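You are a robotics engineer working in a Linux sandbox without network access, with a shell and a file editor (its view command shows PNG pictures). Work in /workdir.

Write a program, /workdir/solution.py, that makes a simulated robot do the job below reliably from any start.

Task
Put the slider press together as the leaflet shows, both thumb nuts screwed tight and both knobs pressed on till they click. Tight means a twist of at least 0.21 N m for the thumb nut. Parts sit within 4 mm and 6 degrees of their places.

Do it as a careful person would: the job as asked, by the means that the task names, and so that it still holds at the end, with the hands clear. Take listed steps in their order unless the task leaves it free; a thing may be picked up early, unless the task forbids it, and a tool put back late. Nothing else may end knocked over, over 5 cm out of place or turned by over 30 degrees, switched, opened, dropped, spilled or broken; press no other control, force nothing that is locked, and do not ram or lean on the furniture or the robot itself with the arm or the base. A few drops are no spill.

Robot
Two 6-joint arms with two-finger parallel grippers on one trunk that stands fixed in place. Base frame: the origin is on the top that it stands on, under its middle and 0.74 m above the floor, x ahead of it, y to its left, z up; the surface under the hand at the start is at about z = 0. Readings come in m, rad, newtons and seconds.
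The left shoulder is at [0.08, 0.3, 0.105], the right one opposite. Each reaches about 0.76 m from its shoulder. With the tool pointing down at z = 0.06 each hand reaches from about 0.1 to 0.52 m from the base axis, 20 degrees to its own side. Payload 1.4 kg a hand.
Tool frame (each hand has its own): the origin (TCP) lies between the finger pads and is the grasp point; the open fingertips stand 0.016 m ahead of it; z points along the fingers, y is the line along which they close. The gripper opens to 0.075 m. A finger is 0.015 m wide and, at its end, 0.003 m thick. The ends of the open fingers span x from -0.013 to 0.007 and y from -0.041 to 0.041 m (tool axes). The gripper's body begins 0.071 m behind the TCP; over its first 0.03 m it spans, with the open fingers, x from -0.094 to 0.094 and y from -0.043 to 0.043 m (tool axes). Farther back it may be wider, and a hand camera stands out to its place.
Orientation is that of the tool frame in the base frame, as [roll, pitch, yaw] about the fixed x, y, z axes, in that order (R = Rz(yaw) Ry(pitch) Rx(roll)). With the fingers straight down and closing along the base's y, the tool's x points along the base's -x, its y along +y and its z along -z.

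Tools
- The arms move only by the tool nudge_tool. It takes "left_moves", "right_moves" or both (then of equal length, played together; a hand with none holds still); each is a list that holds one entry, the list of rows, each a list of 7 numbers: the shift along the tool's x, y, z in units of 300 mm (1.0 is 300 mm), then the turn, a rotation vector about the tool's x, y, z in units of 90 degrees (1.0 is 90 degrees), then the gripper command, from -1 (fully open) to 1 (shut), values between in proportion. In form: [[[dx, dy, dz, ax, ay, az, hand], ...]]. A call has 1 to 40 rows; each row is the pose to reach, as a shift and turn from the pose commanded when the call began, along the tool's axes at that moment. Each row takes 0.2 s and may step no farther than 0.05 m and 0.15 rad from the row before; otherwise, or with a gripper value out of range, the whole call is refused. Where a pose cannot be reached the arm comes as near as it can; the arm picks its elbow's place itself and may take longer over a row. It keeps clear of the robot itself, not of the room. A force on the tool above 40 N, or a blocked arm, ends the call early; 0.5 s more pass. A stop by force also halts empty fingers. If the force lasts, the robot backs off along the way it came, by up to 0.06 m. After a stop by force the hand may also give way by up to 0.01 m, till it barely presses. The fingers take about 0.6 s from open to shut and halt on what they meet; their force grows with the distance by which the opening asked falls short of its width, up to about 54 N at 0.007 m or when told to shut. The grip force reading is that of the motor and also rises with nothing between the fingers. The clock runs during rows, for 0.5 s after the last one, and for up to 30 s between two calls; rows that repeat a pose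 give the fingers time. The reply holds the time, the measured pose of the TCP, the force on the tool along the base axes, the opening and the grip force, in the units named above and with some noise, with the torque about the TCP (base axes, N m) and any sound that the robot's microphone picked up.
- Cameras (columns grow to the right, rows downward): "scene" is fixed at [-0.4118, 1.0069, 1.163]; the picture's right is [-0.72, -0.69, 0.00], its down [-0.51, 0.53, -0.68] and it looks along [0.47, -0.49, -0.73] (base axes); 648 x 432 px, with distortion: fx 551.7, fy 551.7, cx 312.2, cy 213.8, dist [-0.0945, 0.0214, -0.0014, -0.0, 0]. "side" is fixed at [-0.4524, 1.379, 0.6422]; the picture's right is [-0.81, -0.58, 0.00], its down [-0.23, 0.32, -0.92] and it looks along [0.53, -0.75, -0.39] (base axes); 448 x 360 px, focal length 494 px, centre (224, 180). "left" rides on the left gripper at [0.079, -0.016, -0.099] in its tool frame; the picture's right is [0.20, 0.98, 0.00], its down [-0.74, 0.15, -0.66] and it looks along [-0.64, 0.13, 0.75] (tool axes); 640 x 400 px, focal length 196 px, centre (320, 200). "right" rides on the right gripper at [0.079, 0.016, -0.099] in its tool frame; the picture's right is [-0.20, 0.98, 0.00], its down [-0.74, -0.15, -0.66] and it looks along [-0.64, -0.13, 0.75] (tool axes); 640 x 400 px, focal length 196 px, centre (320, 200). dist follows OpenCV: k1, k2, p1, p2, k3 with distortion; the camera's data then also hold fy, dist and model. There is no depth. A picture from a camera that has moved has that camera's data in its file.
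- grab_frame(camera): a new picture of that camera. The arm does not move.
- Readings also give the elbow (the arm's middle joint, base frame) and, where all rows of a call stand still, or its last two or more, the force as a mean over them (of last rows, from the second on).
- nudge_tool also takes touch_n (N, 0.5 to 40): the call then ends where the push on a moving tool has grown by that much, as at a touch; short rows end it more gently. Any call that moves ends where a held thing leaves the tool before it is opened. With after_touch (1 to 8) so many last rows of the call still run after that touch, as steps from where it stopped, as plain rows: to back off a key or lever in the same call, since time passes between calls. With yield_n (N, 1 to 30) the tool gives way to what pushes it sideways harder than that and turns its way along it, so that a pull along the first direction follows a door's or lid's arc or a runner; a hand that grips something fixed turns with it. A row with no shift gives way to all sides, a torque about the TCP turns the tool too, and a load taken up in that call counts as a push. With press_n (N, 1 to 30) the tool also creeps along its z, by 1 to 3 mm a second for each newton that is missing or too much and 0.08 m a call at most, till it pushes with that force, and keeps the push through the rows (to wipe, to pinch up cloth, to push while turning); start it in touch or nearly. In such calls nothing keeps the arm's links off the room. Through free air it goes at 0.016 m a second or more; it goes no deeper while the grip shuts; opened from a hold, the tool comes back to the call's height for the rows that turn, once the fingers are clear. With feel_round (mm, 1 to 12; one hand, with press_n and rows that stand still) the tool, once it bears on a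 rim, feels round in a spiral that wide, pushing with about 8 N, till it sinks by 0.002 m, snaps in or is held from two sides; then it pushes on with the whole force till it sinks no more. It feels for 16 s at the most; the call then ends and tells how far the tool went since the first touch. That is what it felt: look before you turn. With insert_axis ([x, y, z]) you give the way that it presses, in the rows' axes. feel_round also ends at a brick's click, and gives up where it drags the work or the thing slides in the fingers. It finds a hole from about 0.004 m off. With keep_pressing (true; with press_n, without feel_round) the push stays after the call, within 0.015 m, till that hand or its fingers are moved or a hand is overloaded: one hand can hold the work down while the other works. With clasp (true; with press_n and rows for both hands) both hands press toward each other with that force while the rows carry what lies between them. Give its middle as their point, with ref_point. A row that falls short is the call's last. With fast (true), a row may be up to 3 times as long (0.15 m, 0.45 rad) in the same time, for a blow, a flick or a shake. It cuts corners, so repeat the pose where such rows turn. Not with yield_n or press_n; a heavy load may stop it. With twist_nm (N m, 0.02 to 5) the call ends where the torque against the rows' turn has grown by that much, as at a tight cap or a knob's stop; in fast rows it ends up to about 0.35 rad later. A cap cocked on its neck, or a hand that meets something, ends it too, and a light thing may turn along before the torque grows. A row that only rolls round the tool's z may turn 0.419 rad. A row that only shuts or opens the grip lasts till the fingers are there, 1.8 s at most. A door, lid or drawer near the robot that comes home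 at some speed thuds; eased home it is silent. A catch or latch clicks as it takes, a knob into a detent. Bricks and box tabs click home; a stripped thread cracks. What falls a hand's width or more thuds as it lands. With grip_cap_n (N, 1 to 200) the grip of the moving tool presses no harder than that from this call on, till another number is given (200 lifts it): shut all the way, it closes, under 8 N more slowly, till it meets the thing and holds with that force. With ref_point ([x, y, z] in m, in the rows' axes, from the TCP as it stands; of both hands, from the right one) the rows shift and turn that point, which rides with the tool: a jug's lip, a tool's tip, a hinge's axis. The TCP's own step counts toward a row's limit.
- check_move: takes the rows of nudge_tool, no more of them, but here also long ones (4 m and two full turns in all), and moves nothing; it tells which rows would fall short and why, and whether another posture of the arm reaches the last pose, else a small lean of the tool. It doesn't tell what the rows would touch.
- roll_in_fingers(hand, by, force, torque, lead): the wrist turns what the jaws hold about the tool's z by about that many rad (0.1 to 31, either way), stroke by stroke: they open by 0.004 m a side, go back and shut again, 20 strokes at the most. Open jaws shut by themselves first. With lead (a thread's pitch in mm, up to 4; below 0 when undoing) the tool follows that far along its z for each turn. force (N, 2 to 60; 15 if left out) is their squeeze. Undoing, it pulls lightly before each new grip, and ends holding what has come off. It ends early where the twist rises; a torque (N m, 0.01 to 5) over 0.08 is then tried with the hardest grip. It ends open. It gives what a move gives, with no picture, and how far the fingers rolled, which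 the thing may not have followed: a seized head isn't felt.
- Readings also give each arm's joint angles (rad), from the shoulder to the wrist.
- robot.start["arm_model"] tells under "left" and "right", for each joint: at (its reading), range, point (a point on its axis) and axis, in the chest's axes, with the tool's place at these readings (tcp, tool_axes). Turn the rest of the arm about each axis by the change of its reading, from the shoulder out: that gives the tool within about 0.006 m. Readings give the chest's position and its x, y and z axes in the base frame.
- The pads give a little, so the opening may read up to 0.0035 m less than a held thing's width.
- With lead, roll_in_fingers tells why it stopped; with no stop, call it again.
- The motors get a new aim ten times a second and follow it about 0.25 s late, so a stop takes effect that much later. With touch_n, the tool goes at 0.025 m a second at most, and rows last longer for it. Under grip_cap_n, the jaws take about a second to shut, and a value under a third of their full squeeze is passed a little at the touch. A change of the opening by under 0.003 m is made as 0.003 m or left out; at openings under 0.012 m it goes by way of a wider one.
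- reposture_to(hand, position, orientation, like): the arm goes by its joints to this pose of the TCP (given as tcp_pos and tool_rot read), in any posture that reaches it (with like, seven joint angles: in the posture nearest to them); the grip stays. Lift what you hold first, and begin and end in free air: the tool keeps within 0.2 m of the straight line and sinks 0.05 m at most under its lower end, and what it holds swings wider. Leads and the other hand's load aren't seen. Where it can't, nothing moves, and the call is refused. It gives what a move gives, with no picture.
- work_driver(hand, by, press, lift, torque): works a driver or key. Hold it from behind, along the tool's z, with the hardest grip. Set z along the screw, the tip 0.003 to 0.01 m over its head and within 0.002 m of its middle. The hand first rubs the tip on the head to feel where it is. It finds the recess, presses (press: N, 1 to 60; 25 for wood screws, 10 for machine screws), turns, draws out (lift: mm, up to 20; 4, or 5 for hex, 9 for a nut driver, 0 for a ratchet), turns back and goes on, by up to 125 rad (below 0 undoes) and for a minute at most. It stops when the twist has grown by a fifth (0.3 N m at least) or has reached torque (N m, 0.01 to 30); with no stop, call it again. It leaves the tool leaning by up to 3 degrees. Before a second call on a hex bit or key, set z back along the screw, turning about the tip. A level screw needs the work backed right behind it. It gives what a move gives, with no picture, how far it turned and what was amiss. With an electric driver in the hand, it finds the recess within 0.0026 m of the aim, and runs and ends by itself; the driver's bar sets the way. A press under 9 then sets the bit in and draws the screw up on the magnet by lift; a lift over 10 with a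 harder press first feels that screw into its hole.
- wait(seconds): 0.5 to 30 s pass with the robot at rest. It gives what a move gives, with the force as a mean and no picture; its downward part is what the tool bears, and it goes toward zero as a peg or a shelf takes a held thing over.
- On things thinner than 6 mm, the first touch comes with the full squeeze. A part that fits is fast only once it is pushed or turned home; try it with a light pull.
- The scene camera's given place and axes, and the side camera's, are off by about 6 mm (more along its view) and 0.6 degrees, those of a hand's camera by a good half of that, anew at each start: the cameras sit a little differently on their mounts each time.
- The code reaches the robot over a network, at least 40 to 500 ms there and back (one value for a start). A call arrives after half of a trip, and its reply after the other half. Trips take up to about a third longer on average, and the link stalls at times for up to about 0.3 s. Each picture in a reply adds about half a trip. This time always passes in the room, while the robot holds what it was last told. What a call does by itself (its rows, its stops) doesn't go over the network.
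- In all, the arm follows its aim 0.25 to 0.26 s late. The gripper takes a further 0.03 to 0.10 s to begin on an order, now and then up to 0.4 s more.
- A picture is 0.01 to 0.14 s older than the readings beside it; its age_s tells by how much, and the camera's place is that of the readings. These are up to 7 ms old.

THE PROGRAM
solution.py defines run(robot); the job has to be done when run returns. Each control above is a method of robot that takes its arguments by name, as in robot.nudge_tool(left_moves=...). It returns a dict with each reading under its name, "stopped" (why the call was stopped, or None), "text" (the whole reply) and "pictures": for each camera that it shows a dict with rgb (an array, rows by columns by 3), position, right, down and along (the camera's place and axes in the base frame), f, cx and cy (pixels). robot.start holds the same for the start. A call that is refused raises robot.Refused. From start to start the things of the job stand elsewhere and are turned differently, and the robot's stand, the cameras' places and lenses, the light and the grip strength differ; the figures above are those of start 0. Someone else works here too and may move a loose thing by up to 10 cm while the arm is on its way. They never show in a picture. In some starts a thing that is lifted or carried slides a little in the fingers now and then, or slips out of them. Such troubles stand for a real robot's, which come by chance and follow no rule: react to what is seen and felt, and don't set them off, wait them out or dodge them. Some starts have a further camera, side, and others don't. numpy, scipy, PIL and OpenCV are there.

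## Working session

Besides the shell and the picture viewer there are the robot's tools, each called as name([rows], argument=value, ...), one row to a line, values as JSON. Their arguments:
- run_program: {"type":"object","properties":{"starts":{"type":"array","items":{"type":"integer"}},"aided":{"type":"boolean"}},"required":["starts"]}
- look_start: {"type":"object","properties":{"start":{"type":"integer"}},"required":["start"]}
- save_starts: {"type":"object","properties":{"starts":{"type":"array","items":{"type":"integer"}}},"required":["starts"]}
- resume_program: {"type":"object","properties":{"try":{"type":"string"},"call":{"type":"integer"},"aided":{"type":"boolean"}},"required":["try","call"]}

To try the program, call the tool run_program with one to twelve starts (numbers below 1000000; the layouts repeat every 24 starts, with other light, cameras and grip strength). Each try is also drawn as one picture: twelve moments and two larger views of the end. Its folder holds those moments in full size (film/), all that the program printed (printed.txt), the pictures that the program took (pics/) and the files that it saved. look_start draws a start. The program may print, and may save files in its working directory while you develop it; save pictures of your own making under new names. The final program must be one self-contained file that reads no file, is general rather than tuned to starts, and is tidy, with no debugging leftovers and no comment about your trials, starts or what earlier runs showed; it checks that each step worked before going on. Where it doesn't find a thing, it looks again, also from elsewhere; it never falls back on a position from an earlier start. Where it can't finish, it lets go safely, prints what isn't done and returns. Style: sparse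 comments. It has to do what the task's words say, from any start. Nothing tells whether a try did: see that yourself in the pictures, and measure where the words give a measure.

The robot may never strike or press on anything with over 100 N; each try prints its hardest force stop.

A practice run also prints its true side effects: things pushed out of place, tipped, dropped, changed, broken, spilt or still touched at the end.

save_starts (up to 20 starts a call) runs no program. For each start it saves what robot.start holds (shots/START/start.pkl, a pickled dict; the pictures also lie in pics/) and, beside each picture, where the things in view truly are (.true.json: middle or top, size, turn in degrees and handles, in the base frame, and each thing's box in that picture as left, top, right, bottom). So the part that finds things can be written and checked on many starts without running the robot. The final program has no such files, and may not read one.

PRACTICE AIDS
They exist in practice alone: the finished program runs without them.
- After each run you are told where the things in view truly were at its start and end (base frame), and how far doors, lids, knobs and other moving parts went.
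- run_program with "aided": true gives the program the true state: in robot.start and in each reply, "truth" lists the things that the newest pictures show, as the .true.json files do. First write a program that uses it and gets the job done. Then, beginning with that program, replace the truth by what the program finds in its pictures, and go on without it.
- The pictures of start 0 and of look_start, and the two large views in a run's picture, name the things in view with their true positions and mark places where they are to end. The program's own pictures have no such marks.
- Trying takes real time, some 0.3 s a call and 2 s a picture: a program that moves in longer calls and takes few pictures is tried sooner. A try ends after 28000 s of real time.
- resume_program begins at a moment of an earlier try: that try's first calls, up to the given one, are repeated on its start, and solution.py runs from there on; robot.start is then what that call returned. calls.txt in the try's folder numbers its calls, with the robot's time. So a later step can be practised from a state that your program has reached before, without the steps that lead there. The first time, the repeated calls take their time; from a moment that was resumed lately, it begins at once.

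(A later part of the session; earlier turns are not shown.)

```bash
cd /workdir; cat src/i_find.py src/j_plan.py
```

```text
# ---------------------------------------------------------------- finding things

PANEL = Block('panel', (.0335, .069), .0002, 'red', rounding=0)
# The leaflet's red panel and its body, from the middle of its lower edge.
TO_PANEL = pose(about(1, -LEAFLET_SLOPE)) @ pose(p=[.0555, -.101, 0])
TO_BODY = pose(about(1, -LEAFLET_SLOPE)) @ pose(p=[.167, 0, -.099])
FOUND = .6
GROOVES = .008, .0169


def find_leaflet(views):
    grid, best = TableGrid(.008), (.3, None)
    inner = [(x, y, 0) for x in (-.025, .025) for y in np.linspace(-.06, .06, 5)]
    outer = [(x, y, 0) for x in (-.044, .044) for y in (-.06, 0, .06)] + [(x, y, 0) for x in (-.025, .025) for y in (-.08, .08)]
    points = apply(TO_PANEL, inner + outer)
    votes = {z: vote(views, grid.at(z), 'red') for z in set(points[:, 2])}
    for yaw in deg(np.arange(-40, 41, 2)):
        cells = np.round(points @ about(2, yaw).T / grid.step).astype(int)
        seen = [np.roll(votes[z], (-i, -j), (0, 1)) for z, (i, j, _) in zip(points[:, 2], cells)]
        score = np.mean(seen[:len(inner)], 0) - np.mean(seen[len(inner):], 0)
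        if score.max() > best[0]:
            best = score.max(), pose(about(2, yaw), grid.at(0)[np.unravel_index(score.argmax(), score.shape)])
    if best[1] is not None:
        panel = Thing(PANEL, best[1] @ TO_PANEL)
        frame = fit([panel], best_views(views, panel.middle), best[1], [.005, .005, 1e-4, 1e-4, 1e-4, .05], (5, 3, 2))
        return Thing(LEAFLET, frame @ TO_BODY)


def best_views(views, spot, count=5):
    around = spot + .015 * np.vstack([np.eye(3), -np.eye(3)])
    return sorted((view for view in views if view.sees(around).mean() > .8 and norm(view.eye - spot) < .55),
                  key=lambda view: norm(view.eye - spot))[:count]


def busy_spots(views, least):
    """Places where the views agree on edges of several directions, the busiest first."""
    grid, total, weight = TableGrid(.003), 0, 0
    X = grid.at(.012)
    for view in views:
        uv = view.project(X)
        free = cv2.erode(sample(view.free, uv), np.ones((5, 5))) > .99
        a, b, c = gradients(sample(view.rgb, uv))
        a, b, c, share = (cv2.GaussianBlur(np.float32(t), (0, 0), 3.3) for t in (*(free / (a + c + 64) * [a, b, c]), free))
        minor = ((a + c) / 2 - np.hypot((a - c) / 2, b)) / np.maximum(share, .1)
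        w = ramp(share, .5, .9) * ramp(norm(X - view.eye, axis=-1), .6, .25) ** 2
        total, weight = total + w * np.log(minor + .005), weight + w
    busy = np.exp((total + .1 * np.log(.005)) / (weight + .1))
    X, busy = X[busy > least], busy[busy > least]
    while len(X):
        spot = X[busy.argmax()]
        yield spot
        far = norm(X - spot, axis=1) > .022
        X, busy = X[far], busy[far]


def gradients(image):
    x, y = cv2.Sobel(image, -1, 1, 0) / 8, cv2.Sobel(image, -1, 0, 1) / 8
    return (x * x).sum(-1), (x * y).sum(-1), (y * y).sum(-1)


class Patch:
    """A spot's surroundings in a view, at one scale, with the edges sorted by direction."""
    HALF, PIXEL, WAYS = 96, .00125, 8

    def __init__(self, view, spot):
        self.eye = view.eye
        self.R = turn_onto(UP, unit(spot - view.eye))
        self.f = norm(spot - view.eye) / self.PIXEL
        k = (np.arange(2 * self.HALF + 1) - self.HALF) / self.f
        uv = view.project(self.eye + np.stack([*np.meshgrid(k, k, indexing='xy'), np.ones((len(k),) * 2)], -1) @ self.R.T)
        self.free = cv2.erode(sample(view.free, uv), np.ones((5, 5)), borderValue=0) > .99
        a, b, c = gradients(sample(view.rgb, uv))
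        strength, edges = ramp(np.sqrt(a + c), 1, 5) * self.free, []
        for way in np.arange(self.WAYS) * np.pi / self.WAYS:
            x, y = np.cos(way), np.sin(way)
            edge = np.float32(strength * ((a * x * x + 2 * b * x * y + c * y * y) / (a + c + 1e-6)) ** 6)
            edges.append(cv2.GaussianBlur(edge, (0, 0), 1.2) - .8 * cv2.GaussianBlur(edge, (0, 0), 6))
        self.edges = np.array(edges)

    def match(self, shape, poses):
        """For poses that are turned alike: the edges along the outline, and its visible length."""
        T = poses[len(poses) // 2]
        X, m = shape.outline((self.eye - T[:3, 3]) @ T[:3, :3])
        X, m = (Y[::1 + len(Y) // 80] @ T[:3, :3].T @ self.R for Y in (X, m))
        Y = X + ((poses[:, :3, 3] - self.eye) @ self.R)[:, None]
        u, v = (np.clip(self.f * Y[..., k] / Y[..., 2] + self.HALF + .5, 0, 2 * self.HALF).astype(int) for k in (0, 1))
        way = np.round(np.arctan2(m[:, 1], m[:, 0]) / np.pi * self.WAYS).astype(int) % self.WAYS
        return np.array([self.edges[way, v, u].mean(1), self.free[v, u].mean(1)])


def attitudes(shape, freedom):
    """How a turned part may lie: on an end (freedom 0), also on its side (1), also leaning on something (2)."""
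    step = .006 / np.hypot(shape.radius, shape.height / 2)
    lean = np.arange(step, max(.35, 2.2 * step), step)
    tilts = [tilt for tilt in shape.rests() if freedom or np.sin(tilt) < .01]
    if freedom > 1:
        tilts += list(lean) + list(np.pi - lean) * (shape is not PLUNGER)
    return [about(2, yaw) @ about(1, tilt) for tilt in tilts if shape not in (RING, DISC) or tilt < 2
            for yaw in np.linspace(0, 2 * np.pi, 1 + int(2 * np.pi * np.sin(tilt) / step), endpoint=False)]


def colour_share(part, views):
    X = apply(part.T, part.shape.bulk + .7 * (part.shape.hull - part.shape.bulk))
    maps = [sample(view.map(part.shape.colour or 'yellow'), view.project(X)[None])[0, view.sees(X)] for view in views]
    share = np.concatenate(maps + [[0]]).mean()
    return ramp(share, .1, .5) if part.shape.colour else ramp(share, .5, .2)


def rests_flat(part, world):
    X = apply(part.T, part.shape.hull)
    X = X[X[:, 2] < X[:, 2].min() + .001]
    X = X[world.floor(X) > X[:, 2] - .002]
    return len(X) > 1 and cv2.pointPolygonTest(cv2.convexHull(np.float32(X[:, :2])), part.centre[:2].tolist(), True) > -.002


def fit_resting(part, views, world, reaches):
    """Fits a loose part; one that nearly lies at rest on a flat top is taken to do so."""
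    fit([part], views, pose(p=part.centre), [.004, .004, .002, .15, .15, .15], reaches, world.things)
    tilt = angle_between(part.axis, UP)
    rest = min(part.shape.rests(), key=lambda rest: abs(rest - tilt))
    R = rot((rest - tilt) * unit(np.cross(UP, part.axis))) @ part.T[:3, :3]
    trial = Thing(part.shape, world.lay(part.shape, R, part.centre)[0])
    if abs(rest - tilt) < .35 and rests_flat(trial, world):
        fit([trial], views, pose(p=trial.centre), [.003, .003, .0005, .005, .005, .1], (3, 2), world.things)
        benefit = .2 if world.level(part.centre, part.size) else .06
        if agreement(trial, views, world.things) > agreement(part, views, world.things) - benefit:
            part.T = trial.T


def flipped(part):
    return part.T @ pose(about(0, np.pi), part.shape.height * UP)


def grooved(disc, views):
    """How much the disc's faces show grooves on its top and the pin's hole below, not the other way round."""
    total = 0
    for view in views:
        on_top = (view.eye - disc.middle) @ disc.axis > 0

        def shade(radius):
            X = apply(disc.T, circle_outline(on_top * DISC.height * UP, radius, UP)[0])
            return np.log(sample(view.rgb, view.project(X)[None])[0].sum(1) + 1), view.sees(X)

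        def darker(radius, *beside):
            shades, seen = zip(*map(shade, (radius, *beside)))
            seen = np.all(seen, 0)
            return np.mean((np.mean(shades[1:], 0) - shades[0])[seen]) if seen.sum() > 8 else 0

        signs = sum(darker(r, r - .002, r + .002) for r in GROOVES) - .3 * darker(.002, .0055)
        total += signs * (view.eye - disc.middle) @ disc.axis / norm(view.eye - disc.middle) ** 3
    return total


def square(half, count):
    k = np.linspace(-half, half, count)
    return np.stack(np.meshgrid(k, k, [0]), -1).reshape(-1, 3)


def identify(spot, shapes, views, world, freedom):
    """For each shape that may lie near the spot: its likeliest pose, with its likeness."""
    views, near = best_views(views, spot), square(.015, 11)
    shapes = [shape for shape in shapes if views and not (shape.colour and vote(views, spot + near[None], shape.colour).max() < .3)]
    patches, found = [Patch(view, spot) for view in views[:4] if shapes], {}

    def match(shape, poses):
        edges, length = sum(patch.match(shape, poses) for patch in patches)
        return edges / (length + .08 * len(patches))

    for shape in shapes:
        trials, chosen, middle = [], [], spot
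        if shape.radius > .02:
            poses = world.lay(shape, np.eye(3), spot + square(.033, 23))
            middle = poses[match(shape, poses).argmax(), :3, 3]
        level = world.level(spot, shape.radius + .03)
        for R in attitudes(shape, freedom - (level and freedom == 2)):
            centre = middle if abs(R[2, 2]) > .9 else spot
            poses = shifted(world.lay(shape, R, centre)[0], near) if level else world.lay(shape, R, centre + near)
            score = match(shape, poses)
            trials.append((score.max(), Thing(shape, poses[score.argmax()])))
        trials.sort(key=lambda trial: -trial[0])
        for score, part in trials:
            if score > max(.1, .6 * trials[0][0]) and len(chosen) < 5 and all(part.axis @ c.axis < .93 for c in chosen):
                chosen.append(part)
        for part in chosen:
            fit_resting(part, views, world, (3, 2, 2))
            if shape is DISC and grooved(part, views) < 0:
                part.T = flipped(part)
            edges = 1.9 * match(shape, part.T[None])[0] + .5 * agreement(part, views, world.things)
            part.likeness = edges * colour_share(part, views) * min(1, .7 + .1 * len(views))
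            if not any(overlap(part, thing) for thing in world.things if thing not in world.boards):
                found[shape] = max(found.get(shape, part), part, key=lambda part: part.likeness)
    if DISC in found and PLUNGER in found and found[PLUNGER].likeness > .75 * found[DISC].likeness:
        del found[DISC]
    return list(found.values())


def find_bridge(views, world):
    grid, found = TableGrid(.005), []
    X = grid.at(.016)
    known = [thing for thing in world.things if thing.shape in (PLATE, LEAFLET)]
    votes = vote(views, X, 'red') * np.all([thing.distance(X) > .004 for thing in known], 0)
    for x, y, yaw in find_rectangles(grid, np.float32(votes), BRIDGE.half, 2, .015):
        near = best_views(views, np.array([x, y, .01]), 6)
        part = Thing(BRIDGE, world.lay(BRIDGE, about(2, yaw), [x, y, 0])[0])
        fit([part], near, pose(about(2, yaw), part.middle), [.005, .008, .004, .04, .03, .05], (6, 4, 3, 2), world.things)
        part.likeness = 1.4 * agreement(part, near, world.things) * colour_share(part, near)
        found.append(part)
    return found


def overlap(a, b):
    if norm(a.middle - b.middle) > a.size + b.size:
        return False
    return min(a.distance(apply(b.T, b.shape.hull)).min(), b.distance(apply(a.T, a.shape.hull)).min(),
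               a.distance(b.centre) - .006, b.distance(a.centre) - .006) < -.0045


def share_out(found, wanted):
    """The likeliest parts, at most one in a place and one for each wanted shape."""
    places = []
    for part in sorted((part for part in found if part.likeness > FOUND), key=lambda part: -part.likeness):
        place = next((place for place in places if overlap(place[0], part)), None)
        if place is None:
            places.append([part])
        else:
            place.append(part)
    best = [[next((part for part in place if part.shape is shape), None) for shape in wanted] for place in places]
    scores = np.reshape([[part.likeness if part else 0 for part in row] for row in best], (len(places), len(wanted)))
    return [best[i][k] for i, k in zip(*linear_sum_assignment(scores, maximize=True)) if scores[i, k]]


def find_parts(views, world, around=np.zeros(3), within=np.inf):
    """Adds to the world those missing parts that the views show."""
    if BRIDGE in world.missing():
        world.parts += share_out(find_bridge(views, world), [BRIDGE])
    for freedom, least in ((0, .09), (2, .09), (3, .05)):
        wanted, found = [shape for shape in world.missing() if shape is not BRIDGE], []
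        solid = [thing for thing in world.things if isinstance(thing.shape, Round) or thing.shape in (LEAFLET, BRIDGE)]
        for spot in busy_spots(views, least) if wanted else ():
            free = min(thing.distance(spot + [[0, 0, 0], [0, 0, .012]]).min() for thing in solid) > .003
            if free and world.on_bench(spot) and norm((spot - around)[:2]) < within:
                found += identify(spot, dict.fromkeys(wanted), views, world, freedom)
        for part in share_out([part for part in found if freedom or part.stands], wanted):
            others = identify(part.centre, [part.shape], views, world, max(freedom, 2))
            world.parts.append(max([part] + others, key=lambda other: other.likeness + .03 * (other is part)))


# ---------------------------------------------------------------- planning

ANCHOR = np.array([0, 0, .01])
HOVER, SAFE_HEIGHT, GAP, NARROW_GAP = .03, .145, .016, .009
STRAIGHT_UP = pose(p=np.outer([0, .008, HOVER], UP))
TRANSFER, EASY = 3., 4.5
# Where the fingers' ends may take each part: height on its axis, width there and a cost. The bridge is also
# taken off its middle, or turned a quarter, by its two large holes.
HOLDS = {
    DISC: [(.0085, .051, 0), (.0105, .051, .15), (.0125, .051, .5), (.002, .051, .2)],
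    RING: [(.026, .06, 0), (.034, .06, .15)],
    PLUNGER: [(.07, .012, 0), (.09, .012, .15), (.035, .012, .25)],
    BRIDGE: [(height, .036, cost + 40 * abs(along), along) for along in (0, -.022, .022, -.062, .062)
             for height, cost in ((.0085, 0), (.011, .15))] + [(height, .067, .5, 0, np.pi / 2) for height in (.0115, .013, .0145)],
    NUT: [(.0105, .029, 0), (.013, .029, .2), (.006, .029, .2)],
    BUSH: [(.019, .027, 0), (.022, .027, .1), (.015, .027, .1), (.012, .027, .3), (.009, .027, .6)],
    KNOB: [(.024, .034, 0), (.028, .034, .15)],
}


class Grasps:
    """All ways to hold a shape: tool poses in its frame, by hold and by spin about its axis."""

    def __init__(self, shape):
        pitches, holds = deg(np.arange(-180, 180, 7.5)), [(*hold, 0, 0)[:5] for hold in HOLDS[shape]]
        self.height, self.width, self.cost, self.along, turn = np.repeat(holds, len(pitches), 0).T
        self.pitch = np.tile(pitches, len(holds))
        self.spins = pose(about(2, deg(np.arange(0, 360, 180 if shape is BRIDGE else 10))))
        places = np.c_[0 * turn, self.along, self.height]
        self.poses = self.spins @ pose(tool(np.pi / 2 - turn, self.pitch), places)[:, None] @ pose(p=-ANCHOR)


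GRASPS = {shape: Grasps(shape) for shape in HOLDS}


def tool_costs(arm, poses, widths, lifts=STRAIGHT_UP, gap=GAP, steepest=1.35, margin=.001):
    """What each tool pose costs, with the way up from it and the fingers open by gap; inf where it fails."""
    cost = np.full(poses.shape[:-2], np.inf)
    index = np.nonzero(-poses[..., 2, 2] > np.cos(steepest))
    poses, widths = poses[index], np.minimum(np.broadcast_to(widths, cost.shape)[index] + gap, OPEN)
    path = arm.joints(lifts @ poses[:, None])
    spare, room = arm.spare(path).min(1), np.ones(len(poses))
    good = (spare > .025 + 15 * margin) & (np.abs(path[..., 4]).max(1) < 1.1 - 100 * margin)
    good &= apply(poses, FINGER_BALLS[:, :3])[..., 2].min(1) > 0
    for width in np.unique(widths):
        for k in range(len(lifts)):
            these = np.nonzero(good & (widths == width))[0]
            if len(these):
                free = arm.clearance(path[these, k], width, reach=.01)
                good[these] = free > margin + .0005 * (k > 0)
                room[these] = np.minimum(room[these], free if k else free + .004)
    j = path[:, 0]
    effort = (3 * (1 + poses[:, 2, 2]) + .3 * j[:, 4] ** 2 + .05 * j[:, 5] ** 2 + .5 * ramp(spare, .2, .04)
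              + .6 * ramp(j[:, 2], 1.2, .5) + 1.5 * ramp(room, gap / 2.2, 0))
    cost[index] = np.where(good, effort, np.inf)
    return cost


def grasp_costs(arm, part, T, every=1, **how):
    """The cost of every grasp of the part if it stood at T."""
    grasps, was = GRASPS[part.shape], part.T
    part.T = T
    cost = tool_costs(arm, T @ grasps.poses[:, ::every], grasps.width[:, None], **how)
    part.T = was
    return cost + grasps.cost[:, None]


def free_places(world, part):
    """Level places with room around them, and how cramped each is."""
    X = TableGrid(.02).at(.025).reshape(-1, 3)
    X = X[world.on_bench(X, .08) & world.level(X, min(part.size, .04) + .012) & (world.floor(X) < BASE_TOP)]
    others = [thing for thing in world.things if thing is not part and thing not in world.boards]
    low, high = (np.min([thing.distance(X + z * UP) for thing in others], 0) - min(part.size, .06) for z in (-.01, .075))
    roomy = low > .02
    return X[roomy], (ramp(low, .06, .01) + ramp(high, .12, .02))[roomy]


def falls_to(shape, tilt):
    """The tilt at which a part comes to rest when it is let go at this one."""
    def height(tilt):
        return -((shape.hull - shape.bulk) @ about(1, tilt)[2]).min()

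    step = .02 * np.sign(height(tilt - .01) - height(tilt + .01))
    while height(tilt + step) < height(tilt):
        tilt += step
    return min(shape.rests(), key=lambda rest: abs(rest - abs(wrap(tilt))))


def stages(world, part):
    """Poses in which the part could be laid by on its way, each with the poses to let it go in."""
    shape, (places, cramped) = part.shape, free_places(world, part)
    feet = np.array([arm.foot[:3, 3] for arm in world.arms])
    reach = norm(places[:, None] - feet, axis=-1)
    cramped = cramped + .7 * norm(places - part.centre, axis=1) + .5 * norm(places - world.base[:3, 3], axis=1)
    nearest = norm(feet - part.centre, axis=1).argmin()
    wishes = [4 * np.abs(reach[:, nearest] - r) for r in (.38, .28)] + [4 * reach.max(1)] * 2
    wishes.append(4 * np.abs(reach[:, 1 - nearest] - .33) + 20 * ramp(reach[:, nearest], .5, .6))
    tilt = angle_between(part.axis, UP)
    for k, wish in enumerate(wishes if len(places) else ()):
        place = places[(cramped + wish).argmin()]
        cramped = cramped + 2 * (norm(places - place, axis=1) < .06)
        bearing = np.arctan2(*(place - feet[nearest])[1::-1])
        for rest in shape.rests():
            if rest > tilt + .1 or rest > 2.5 or (rest and k > 1):
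                continue
            tilts = [rest + off for off in (0, -.26, -.13, .13, .26) if not off or (
                tilt > .3 and (rest or off > 0) and falls_to(shape, rest + 1.5 * off) == rest)]
            turns = (0, .8, 1.6, 2.4) if shape is BRIDGE else (0, 1.57, 3.14, 4.71) if tilt > .3 else (0,)
            for turn in turns:
                poses = [world.lay(shape, about(2, bearing + turn) @ about(1, t), place)[0] for t in [rest] + tilts]
                if world.gaps(apply(poses[0], shape.hull) + .012 * UP, ignore=[part]).min() > .003:
                    yield poses[0], poses[1:]


class Move:
    """Taking a part by one grasp to its seat or, with a release pose, to where it is to rest."""

    def __init__(self, cost, part, arm, hold, spin, gap, release=None, rest=None):
        self.cost, self.part, self.arm, self.release, self.rest = cost, part, arm, release, rest
        self.grasp, self.width = GRASPS[part.shape].poses[hold, spin], GRASPS[part.shape].width[hold]
        self.opening = min(self.width + gap, OPEN)


def plan(world, part, seat, by_stages, gap):
    """The first move on the part's cheapest way to its seat or, without one, to any free place."""
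    def costs(T, **how):
        return np.array([grasp_costs(arm, part, T, **how) for arm in world.arms])

    first = costs(part.T, gap=gap)
    takes, targets = [first.min(2)], [()]
    puts = [2 * costs(world.base @ seat.local, **seat.access(world.base)).min(2) if seat else takes[0] + np.inf]
    every = 1 if part.shape is BRIDGE else 3
    for rest, releases in stages(world, part) if by_stages and np.isfinite(first).any() else ():
        take = costs(rest, every=every).min(2)
        for T in releases:
            off = angle_between(T[:3, 2], rest[:3, 2])
            takes.append(take)
            puts.append(costs(T, every=every).min(2) + 5 * off if off > .01 else take)
            targets.append((T, rest))
    steps = np.array(takes)[:, None] + np.array(puts) + TRANSFER
    remaining = np.r_[0, np.full(len(takes) - 1, np.inf if seat else 0)]
    for _ in range(5 if seat else 0):
        remaining[1:] = (steps[1:].min((2, 3)) + remaining).min(1)
    total = steps[0] + remaining[:, None, None]
    target, arm, hold = np.unravel_index(total.argmin(), total.shape)
    return Move(total.min() - TRANSFER, part, world.arms[arm], hold, first[arm, hold].argmin(), gap, *targets[target])


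def best_move(world, seat):
    """The next move towards filling the seat, if need be one that clears a neighbour away."""
    parts = world.loose(seat.shape)
    for by_stages, gap, enough in ((False, GAP, EASY), (True, GAP, np.inf), (True, NARROW_GAP, np.inf)):
        move = min((plan(world, part, seat, by_stages, gap) for part in parts), key=lambda move: move.cost)
        if move.cost < enough:
            return move
    hemmed = parts + [Thing(seat.shape, world.base @ seat.local)]
    gaps = {other: min(part.distance(other.centre) for part in hemmed if part is not other) - other.size for other in world.loose()}
    for other in sorted(gaps, key=gaps.get)[:3]:
        move = plan(world, other, None, True, NARROW_GAP)
        if gaps[other] < .08 and move.cost < np.inf:
            return move
    raise Trouble(f'no hand can take a {seat.shape.name} to the press')


def vantages(world, spot, rng, count=3, tries=500):
    """Arms and their joints for close views of a spot from different sides."""
    options = []
    for arm in world.arms:
        R = tool(rng.uniform(-np.pi, np.pi, tries), rng.uniform(-.4, .8, tries))
        ahead = rng.uniform([0, -.03, .13], [.04, .03, .26], (tries, 3))
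        T = pose(R, spot - np.sum(R * ahead[:, None], -1))
        j = arm.joints(T)
        good = np.nonzero((arm.spare(j) > .05) & (T[:, 2, 3] > SAFE_HEIGHT) & (np.abs(j[:, 4]) < .9))[0]
        for k in good[arm.clearance(j[good], OPEN) > .025] if len(good) else ():
            eye = apply(T[k], arm.camera_in_tool()[:3, 3])
            hidden = sum(thing.hides(spot + square(.012, 2) + .01 * UP, eye).mean() for thing in world.things
                         if thing.distance(spot) > .015 and capsule_distance(thing.middle, eye, spot) < thing.size)
            options.append([4 * norm(eye - spot) + 2 * hidden + norm(arm.foot[:3, 3] - spot), unit(eye - spot), arm, j[k]])
    for _ in range(count if options else 0):
        _, way, arm, j = min(options, key=lambda option: option[0])
        yield arm, j
        for option in options:
            option[0] += 1.5 * ramp(angle_between(option[1], way), .9, 0) + .3 * (option[2] is not arm)


# For each part: its distance from the press's middle, its height when home and when merely laid on,
# and the heights at which it has to find its way over or into an earlier part.
SEATS = {
    DISC: (PAD_Y, PAD_TOP, PAD_TOP, [(.029, None)]),
    RING: (PAD_Y, BASE_TOP, BASE_TOP, [(.037, DISC)]),
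    PLUNGER: (PAD_Y, .037, .037, [(.061, RING)]),
    BRIDGE: (0, POST_SHOULDER, POST_SHOULDER, [(.143, None), (POST_TOP, None)]),
    NUT: (POST_Y, .115, .1225, [(POST_TOP, None)]),
    BUSH: (PAD_Y, .104, .114, [(.143, PLUNGER)]),
    KNOB: (PAD_Y, .129, .131, [(.143, PLUNGER)]),
}


class Seat:
    def __init__(self, shape, side):
        y, self.home, self.laid, self.gates = SEATS[shape]
        self.shape, self.side, self.part, self.seen, self.failures = shape, side, None, np.inf, 0
        self.xy, self.hover = np.array([0, side * y]), self.gates[0][0] + .011
        self.local, self.done = self.at(self.xy, self.laid), False
        self.slack = min(.004, .55 * (self.gates[-1][0] - self.laid))
        self.name = shape.name if shape is BRIDGE else f'{"left" if side > 0 else "right"} {shape.name}'

    def at(self, xy, z):
        """The part's pose on its way down; the bridge leans while it is high up, where the wrist could not hold it level."""
        return pose(about(1, -.18 * ramp(z, .127, .155) * (self.shape is BRIDGE)), [*xy, z])

    def access(self, base):
        heights = np.r_[self.laid, np.linspace(self.laid + .008, self.hover, 3)]
        lifts = np.array([base @ self.at(self.xy, z) @ inv(base @ self.local) for z in heights])
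        return dict(lifts=lifts, gap=NARROW_GAP, steepest=.85)

    def take(self, part, local, base):
        """Notes a part that has been seen to sit here."""
        self.part, self.seen, part.fitted = part, local[2, 3], True
        part.T = base @ pose(about(2, np.arctan2(local[1, 0], local[0, 0])), [*local[:2, 3], np.clip(self.seen, self.home, self.laid)])

    def holds(self, local):
        """Whether a part with this pose on the press has been laid on here."""
        askew = local[2, 2] < np.cos(.09) or self.shape is BRIDGE and abs(local[0, 1]) > .03
        return norm(local[:2, 3] - self.xy) < .004 and self.home - .004 < local[2, 3] < self.laid + self.slack and not askew
```

```bash
cd /workdir; cat src/m_look.py src/n_job.py
```

```text
# ---------------------------------------------------------------- looking

# Survey poses about each arm's foot: bearing, distance, height, pitch and roll.
SURVEY = ([(a, .31, .185, .15, 85) for a in (95, 60, 25, -10, -45)] + [(-74, .28, .185, .15, 0)]
          + [(a, .38, .21, .3, 0) for a in (-55, -15, 25)] + [(a, .31, .185, .15, -85) for a in (-55, -20, 15, 50)]
          + [(a, .38, .21, .3, 0) for a in (60, 95)])
SEEN = .35


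class Observer:
    """Keeps the world up to date with the hand cameras."""

    def __init__(self, robot):
        self.world = World()
        self.arms = [Arm(robot, name, self.world) for name in ('left', 'right')]
        self.rng, self.surveys = np.random.default_rng(1), 0

    def park(self, keep=None):
        for arm in self.arms:
            if arm is not keep and np.abs(arm.j - arm.parked).max() > .1:
                arm.lift(SAFE_HEIGHT - arm.T[2, 3])
                arm.travel(arm.parked)

    def sweep(self):
        """Views of the whole bench; each later sweep takes them from somewhat other places."""
        views, again = [], min(self.surveys, 1)
        for arm in self.arms:
            self.park(arm)
            arm.lift(SAFE_HEIGHT - arm.T[2, 3])
            for bearing, r, z, pitch, roll in SURVEY:
                a = deg(bearing + again * self.rng.uniform(-15, 15)) * arm.side
                R = tool(a, pitch + .15 * again, deg(roll) * arm.side)
                j = arm.joints(arm.foot @ pose(R, [r * np.cos(a), r * np.sin(a), z + .015 * again]))
                if arm.spare(j) > 0 and arm.clearance(j, OPEN)[0] > .01:
                    arm.travel(j, OPEN)
                    views.append(arm.look())
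            seat_camera(arm, [view for view in views if view.arm is arm])
        self.surveys += 1
        return views

    def survey(self):
        """Calibrates the arms and finds the press, the boards, the leaflet and the loose parts."""
        world = self.world
        for _ in range(3):
            views = self.sweep()
            marks = find_landmarks(views)
            if marks and marks[0].colour == 'red':
                break
        else:
            raise Trouble('the press base is nowhere to be seen')
        calibrate(self.arms, marks, views, (30, 20, 12, 6, 3, 3))
        world.set_base(marks[0].T)
        world.boards = [Thing(Block('board', mark.half, BOARD_TOP), mark.T) for mark in marks[1:]]
        leaflet = find_leaflet(views)
        world.fixed = [MAST, leaflet] if leaflet else world.fixed
        world.parts = [part for part in world.parts if part.fitted or (
            part.stands and self.still_there(Thing(part.shape, part.T), best_views(views, part.centre), part))]
        find_parts(views, world)
        for part in world.loose():
            if not part.stands and part.shape is not BRIDGE and part in world.parts:
                self.inspect(part)

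    def views_of(self, spot, count):
        views = []
        for arm in self.arms:
            arm.lift(SAFE_HEIGHT - arm.T[2, 3])
        for arm, j in vantages(self.world, spot, self.rng, count):
            self.park(arm)
            arm.travel(j, OPEN)
            views.append(arm.look())
        return views

    def inspect(self, part):
        """Looks from several sides at where a part was thought to be, and takes what lies there from these views."""
        world = self.world
        part.T = world.lay(part.shape, part.T[:3, :3], part.centre)[0]
        spot, views = part.centre, self.views_of(part.centre, 3)
        world.parts.remove(part)
        for other in world.loose():
            near = [view for view in best_views(views, other.centre) if norm(view.eye - other.centre) < .35]
            if len(near) > 1 and not self.still_there(Thing(other.shape, other.T), near, other):
                world.parts.remove(other)
        if part.shape is not BRIDGE:
            world.parts += [found for found in identify(spot, [part.shape], views, world, 2) if found.likeness > .85]
        find_parts(views, world, spot, .2)

    def still_there(self, part, views, itself=None):
        """Fits a part that lies still to the views, and tells whether they show it."""
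        others, was = [thing for thing in self.world.things if thing is not itself], part.centre
        flat = abs(part.axis[2]) > .9999
        spread = [.004, .004, .0004 if flat else .0015, *[.005 if flat else .04] * 2, .04]
        fit([part], views, pose(p=was), spread, (6, 3, 2), others)
        return agreement(part, views, others) > SEEN and norm(part.centre - was) < .012

    def measure_held(self, view):
        """Finds the held part in the fingers, where it may have slid and turned."""
        arm, trials = view.arm, []
        others = [thing for thing in self.world.things if thing is not arm.held]
        slides = [(0, 0, 0)] + [(x, z, turn) for x in (-.005, 0, .005) for z in (-.005, 0, .005) for turn in (-.2, 0, .2)]
        for x, z, turn in slides:
            part = Thing(arm.held.shape, arm.T @ pose(about(1, turn), ANCHOR + [x, 0, z]) @ pose(p=-ANCHOR) @ arm.in_hand)
            fit([part], [view], arm.T @ pose(p=ANCHOR + [x, 0, z]), [.002, .0003, .002, .006, .06, .02], (6, 3, 2), others)
            trials.append((agreement(part, [view], others) - .04 * bool(trials), part))
            if trials[0][0] > .6:
                break
        share, part = max(trials, key=lambda trial: trial[0])
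        if share < SEEN:
            arm.set_grip(0)
            raise Trouble(f'the {part.shape.name} cannot be made out in the fingers')
        arm.held.T, arm.in_hand = part.T, inv(arm.T) @ part.T

    def measure_press(self, view, without=None):
        """The press's pose as this view has it."""
        pieces = [Thing(thing.shape, thing.T) for thing in self.world.assembly if thing is not without]
        others = pieces + [without] * bool(without)
        press = fit(pieces, [view], self.world.base, [.002, .002, .001, .005, .005, .01], (6, 3, 2), others)
        if max(agreement(piece, [view], others) for piece in pieces if piece.shape in (PLATE, BRIDGE)) < .25:
            raise Astray('the press is not where it was')
        return press

    def sight(self, arm):
        """Measures the held part and the press in one picture; gives the press's pose and the part's on it."""
        view = arm.look()
        self.measure_held(view)
        press = self.measure_press(view, arm.held)
        return press, inv(press) @ arm.held.T

    def locate(self, part, seat, view):
        """The pose on the press of a part that is somewhere on its way down to the seat; None if the view does not show it."""
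        press, trials = self.measure_press(view, part), []
        others = [Thing(thing.shape, press @ inv(self.world.base) @ thing.T) for thing in self.world.assembly if thing is not part]
        for z in np.arange(seat.home, seat.hover - .008, .003):
            probe, lean = Thing(part.shape, press @ pose(p=[*seat.xy, z])), .02 if z < seat.laid + .002 else .06
            fit([probe], [view], pose(p=probe.T[:3, 3]), [.0015, .0015, .0015, lean, lean, .02], (5, 3, 2), others)
            trials.append((agreement(probe, [view], others), inv(press) @ probe.T))
        share, local = max(trials, key=lambda trial: trial[0])
        return local if share > .45 else None


# ---------------------------------------------------------------- the job

LEAD, TIGHT_TWIST, LEAST_TWIST = .00125, .38, .29
NUDGES = np.array([[0, 0], [0, 0], [1, 0], [-1, 0], [0, 1], [0, -1]]) * .0012


class Job(Observer):
    def __init__(self, robot):
        super().__init__(robot)
        self.seats = [Seat(shape, 1 if KIT.index(shape) == k else -1) for k, shape in enumerate(KIT)]

    def work(self):
        for arm in self.arms:
            arm.lift(.04, .03)
        for _ in range(2):
            self.survey()
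            if not self.world.missing():
                break
        # Of each pair, the seat farther from the shoulders comes first.
        self.seats.sort(key=lambda seat: (KIT.index(seat.shape), abs((self.world.base @ seat.local)[1, 3])))
        for seat in self.seats:
            self.fill(seat)

    def fill(self, seat):
        self.world.heard = ''
        for _ in range(24):
            try:
                self.advance(seat)
            except Trouble as trouble:
                seat.failures += 1
                print(f'{seat.name}: {trouble}')
                if seat.failures > 8:
                    break
                self.recover(trouble, seat)
            if seat.done:
                return
        raise Trouble(f'the {seat.name} could not be fitted')

    def advance(self, seat):
        """Does the next thing that the seat needs."""
        world = self.world
        for part in world.loose(seat.shape):
            if seat.part is None and seat.holds(inv(world.base) @ part.T):
                seat.take(part, inv(world.base) @ part.T, world.base)
        if seat.part is not None:
            if seat.shape is NUT:
                self.tighten(seat)
            elif seat.shape in (BUSH, KNOB):
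                self.press_home(seat)
            seat.done = True
        elif not world.loose(seat.shape):
            raise Astray(f'no {seat.shape.name} has been found')
        else:
            move = best_move(world, seat)
            self.pick(move)
            if move.release is None:
                self.insert(move.arm, seat)
            else:
                self.put_down(move.arm, [(move.rest, [move.release])])

    def recover(self, trouble, seat):
        """Frees the hands and finds out again where things are."""
        world = self.world
        for arm in self.arms:
            try:
                self.empty(arm)
            except Lost as lost:
                trouble = lost
        if isinstance(trouble, Lost) and trouble.part in world.parts:
            part, local = trouble.part, None
            part.fitted, seat.part = False, None
            if part.shape is seat.shape and norm(apply(inv(world.base), part.centre)[:2] - seat.xy) < .02:
                for view in self.views_of(apply(world.base @ seat.local, part.shape.bulk), 2):
                    local = self.locate(part, seat, view) if local is None else local
            if local is None:
                self.inspect(part)
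            else:
                part.T = world.base @ local
        if isinstance(trouble, Astray) or world.missing() or seat.failures % 4 == 0:
            self.survey()

    def empty(self, arm):
        """Takes a hand out of where it is and lays by what it holds."""
        if arm.held is None:
            if arm.opening == 0:
                arm.release(NARROW_GAP)
            arm.lift(SAFE_HEIGHT - arm.T[2, 3])
        elif arm.held.fitted:
            arm.release(NARROW_GAP)
            arm.lift(HOVER)
        else:
            self.lift_clear(arm)
            self.put_down(arm, [])

    # ------------------------------------------------------------ taking and putting

    def close_on(self, move):
        """Looks at the part from afar and from close by, then grips it."""
        arm, part = move.arm, move.part
        self.park(arm)
        for close in (False, True):
            T = part.T @ move.grasp
            j = arm.reach(shifted(T, HOVER * UP)) if close else arm.outlook(T, move.opening)
            if j is not None:
                arm.travel(j, move.opening)
                if not self.still_there(part, [arm.look()]):
                    raise Lost(part, 'is not where it was')
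        T = part.T @ move.grasp
        arm.settle(arm.reach(shifted(T, HOVER * UP)), .002)
        arm.glide(arm.reach(shifted(T, .002 * UP)))
        arm.settle(arm.reach(T), .0008, .6)
        arm.set_grip(0)
        if not -.005 < arm.width - move.width < .004:
            arm.set_grip(move.opening)
            raise Lost(part, 'was missed by the fingers')
        offset = motion(inv(move.grasp), inv(arm.T) @ part.T)
        arm.held, arm.held_width = part, arm.width
        arm.in_hand = moved(inv(move.grasp), offset * [1, 0, 1, 0, 1, 0])

    def lift_clear(self, arm):
        """Lifts the held part off whatever it stands on or in."""
        part = arm.held
        around = [thing.bounds[1][2] for thing in self.world.assembly
                  if thing.distance(apply(part.T, part.shape.hull)).min() < .008]
        arm.lift(max([HOVER] + [top + .006 - part.bounds[0][2] for top in around]))

    def pick(self, move):
        self.close_on(move)
        self.lift_clear(move.arm)
        self.measure_held(move.arm.look())

    def best_spin(self, arm, T, **how):
        """The turn about its axis with which the held part is best taken to T; None if there is none."""
        spins = GRASPS[arm.held.shape].spins
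        cost = tool_costs(arm, T @ spins @ inv(arm.in_hand), arm.width, margin=-.0005, **how)
        return spins[cost.argmin()] if cost.min() < np.inf else None

    def put_down(self, arm, choices):
        """Lays the held part by as planned or, failing that, in the first way that works."""
        world, part = self.world, arm.held
        places, cramped = free_places(world, part)
        places = places[np.argsort(cramped + 3 * norm(places - part.centre, axis=1))[:60:6]]
        as_held = [(T, [T]) for T in world.lay(part.shape, part.T[:3, :3], places)]
        for rest, releases in itertools.chain(choices, stages(world, part), as_held):
            spin = self.best_spin(arm, releases[0])
            if spin is not None:
                break
        else:
            raise Trouble(f'there is no room to lay the {part.shape.name} down')

        def goal(z):
            return arm.reach(shifted(releases[0] @ spin, z * UP) @ inv(arm.in_hand))

        arm.travel(goal(HOVER))
        self.measure_held(arm.look())
        arm.glide(goal(.005))
        arm.lower(goal, .005, -.0015)
        arm.release(GAP)
        part.T = rest
        arm.lift(max(HOVER, part.bounds[1][2] + .025 - arm.T[2, 3]))
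        if part.shape is not BRIDGE and min(rest[2, 2], releases[0][2, 2]) < .999:
            self.inspect(part)

    # ------------------------------------------------------------ fitting

    def insert(self, arm, seat):
        """Lays the held part on its seat, checking at each place where it could hang up."""
        world, part = self.world, arm.held
        spin = self.best_spin(arm, world.base @ seat.local, **seat.access(world.base))
        if spin is None:
            raise Trouble(f'the {part.shape.name} sits badly in the fingers')
        press, xy = world.base, seat.xy

        def goal(z):
            return arm.reach(press @ seat.at(xy, z) @ spin @ inv(arm.in_hand))

        j = arm.outlook(arm.tool_pose(goal(seat.hover)), arm.width) if seat.hover < POST_TOP else None
        if j is not None:
            arm.travel(j)
            self.sight(arm)
        arm.travel(goal(seat.hover))
        press, local = self.sight(arm)
        for gate, meets in seat.gates:
            for nudge in NUDGES:
                xy = self.middle_of(meets, seat) + nudge
                for _ in range(3):
                    arm.glide(goal(gate + .004), .003)
                    arm.settle(goal(gate + .004), .0007, .7)
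                    press, local = self.sight(arm)
                    ends = part.shape.hull[[0, -1]] * [1, 1, 0]
                    if norm((apply(local, ends) - apply(seat.at(xy, gate + .004) @ spin, ends))[:, :2], axis=1).max() < .001:
                        break
                depth = max(gate - .008, seat.laid - .003)
                arm.lower(goal, gate + .004, depth)
                press, local = self.sight(arm)
                if local[2, 3] < gate - .0022:
                    break
            else:
                raise Trouble(f'the {part.shape.name} hangs up')
        xy = seat.xy if seat.shape is BUSH else xy
        for nudge in NUDGES:
            if local[2, 3] < seat.laid + seat.slack:
                break
            xy = xy + nudge
            arm.lower(goal, local[2, 3] + .003 * nudge.any(), seat.laid - .003)
            press, local = self.sight(arm)
            xy = xy - nudge
        else:
            raise Trouble(f'the {part.shape.name} does not go down')
        arm.glide(goal(local[2, 3]))
        self.leave(arm, part, seat)

    def middle_of(self, shape, seat):
        """Where on the press the earlier part of that shape on the seat's side stands."""
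        for other in self.seats:
            if other.shape is shape and other.side == seat.side:
                return apply(inv(self.world.base), other.part.T[:3, 3])[:2]
        return seat.xy

    def leave(self, arm, part, seat):
        """Lets go of a part on the press and checks that it sits on its seat."""
        arm.release(NARROW_GAP)
        arm.lift(max(HOVER, part.bounds[1][2] + .025 - arm.T[2, 3]))
        local = self.locate(part, seat, arm.look())
        if local is None or not seat.holds(local):
            raise Lost(part, 'does not sit on its seat')
        seat.take(part, local, self.world.base)

    def holds_on_seat(self, seat):
        """The costs of all grasps on the seated part that also suit it when it is home: by arm, hold and spin."""
        part, world = seat.part, self.world
        home = shifted(part.T, (seat.home - part.T[2, 3]) * UP)
        lifts = pose(p=np.outer([0, .008, part.T[2, 3] - seat.home + HOVER], UP))
        return np.array([grasp_costs(arm, part, home, lifts=lifts, gap=NARROW_GAP, steepest=.75) for arm in world.arms])

    def tighten(self, seat):
        """Screws the nut down stroke by stroke until the twist says that it is tight."""
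        part, costs, grasps = seat.part, self.holds_on_seat(seat), GRASPS[NUT]
        free = np.isfinite(costs)
        runs = np.cumprod([np.roll(free, k, 2) for k in range(14)], 0).sum(0)
        choice = np.where(runs > 2, runs - 12 * np.abs(grasps.pitch)[:, None] - 5 * grasps.cost[:, None], -np.inf)
        if choice.max() == -np.inf:
            raise Trouble('no hand can turn the nut')
        side, hold, spin = np.unravel_index(choice.argmax(), choice.shape)
        arm, span = self.arms[side], deg(10) * (runs[side, hold, spin] - 1)
        self.close_on(Move(0, part, arm, hold, spin, NARROW_GAP))
        press, local = self.sight(arm)
        arm.held, z, opening = None, local[2, 3] - .001, arm.width + NARROW_GAP
        facing, turns = np.arctan2(local[1, 0], local[0, 0]), np.linspace(0, span, 2 + int(span / .12))

        def goal(turn):
            height = max(z - LEAD * turn / (2 * np.pi), seat.home - .001)
            return arm.reach(press @ pose(about(2, facing - turn), [*seat.xy, height]) @ inv(arm.in_hand))

        def twist():
            return arm.reply[arm.name + '_torque'][2]

        idle = []
        for _ in range(int(12 * 2 * np.pi / span)):
            arm.glide(goal(0))
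            arm.set_grip(0)
            if arm.width < .02:
                raise Lost(part, 'is no longer on its stud')
            if arm.play([goal(turn) for turn in turns], twist_nm=.3) is None:
                idle.append(twist())
                turn = span
            else:
                turn = -motion(arm.tool_pose(goal(0)), arm.T)[5]
                # The fingers may creep round on the nut before the full twist is reached.
                for needed in np.maximum(TIGHT_TWIST - .01 * np.arange(30), LEAST_TWIST):
                    if turn > span + .1 or twist() - np.median(idle or [.1]) > needed:
                        break
                    turn += .035
                    arm.play([goal(turn)] * 3)
                if twist() - np.median(idle or [.1]) > needed:
                    break
            arm.set_grip(opening)
            arm.play([goal(t) for t in turns[turns < turn][::-1]])
            z -= LEAD * turn / (2 * np.pi)
        else:
            raise Lost(part, 'does not take on its stud')
        self.leave(arm, part, seat)
        if seat.seen > seat.home + .003:
            raise Trouble('the nut is stiff before it is down')

    def press_home(self, seat):
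        """Pushes the bush down to its flange, or the knob until it clicks."""
        part, costs = seat.part, self.holds_on_seat(seat)

        def clicked():
            return part.shape is KNOB and 'snap' in self.world.heard

        if clicked():
            return
        if costs.min() == np.inf:
            raise Trouble(f'no hand can push the {part.shape.name}')
        side, hold, spin = np.unravel_index(costs.argmin(), costs.shape)
        arm = self.arms[side]
        self.close_on(Move(0, part, arm, hold, spin, NARROW_GAP))
        press, local = self.sight(arm)
        xy, facing = seat.xy if part.shape is BUSH else local[:2, 3], np.arctan2(local[1, 0], local[0, 0])

        def goal(z):
            return arm.reach(press @ pose(about(2, facing), [*xy, z]) @ inv(arm.in_hand))

        def height():
            return apply(inv(press), part.T[:3, 3])[2]

        arm.lower(goal, height(), height() - .003)
        for force in (8, 14, 20, 25, 25) + (30, 34, 34) * (part.shape is KNOB or seat.failures > 0):
            if clicked() or arm.bear_down(goal(height()), force):
                break
        arm.glide(goal(seat.home), .005)
        self.leave(arm, part, seat)
        if not (clicked() or part.shape is BUSH and seat.seen < seat.home + .002):
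            raise Trouble(f'the {part.shape.name} has not gone home')

    def finish(self):
        """Leaves both hands empty and clear of the press."""
        for arm in self.arms:
            try:
                if arm.held is not None:
                    self.empty(arm)
            except Trouble as trouble:
                print(trouble)
        self.park()


def run(robot):
    job = Job(robot)
    for step in (job.work, job.finish):
        try:
            step()
        except Trouble as trouble:
            print(f'Stopped: {trouble}.')
    undone = [seat.name for seat in job.seats if not seat.done]
    print('Not done: ' + ', '.join(undone) + '.' if undone else 'The press is together.')
```

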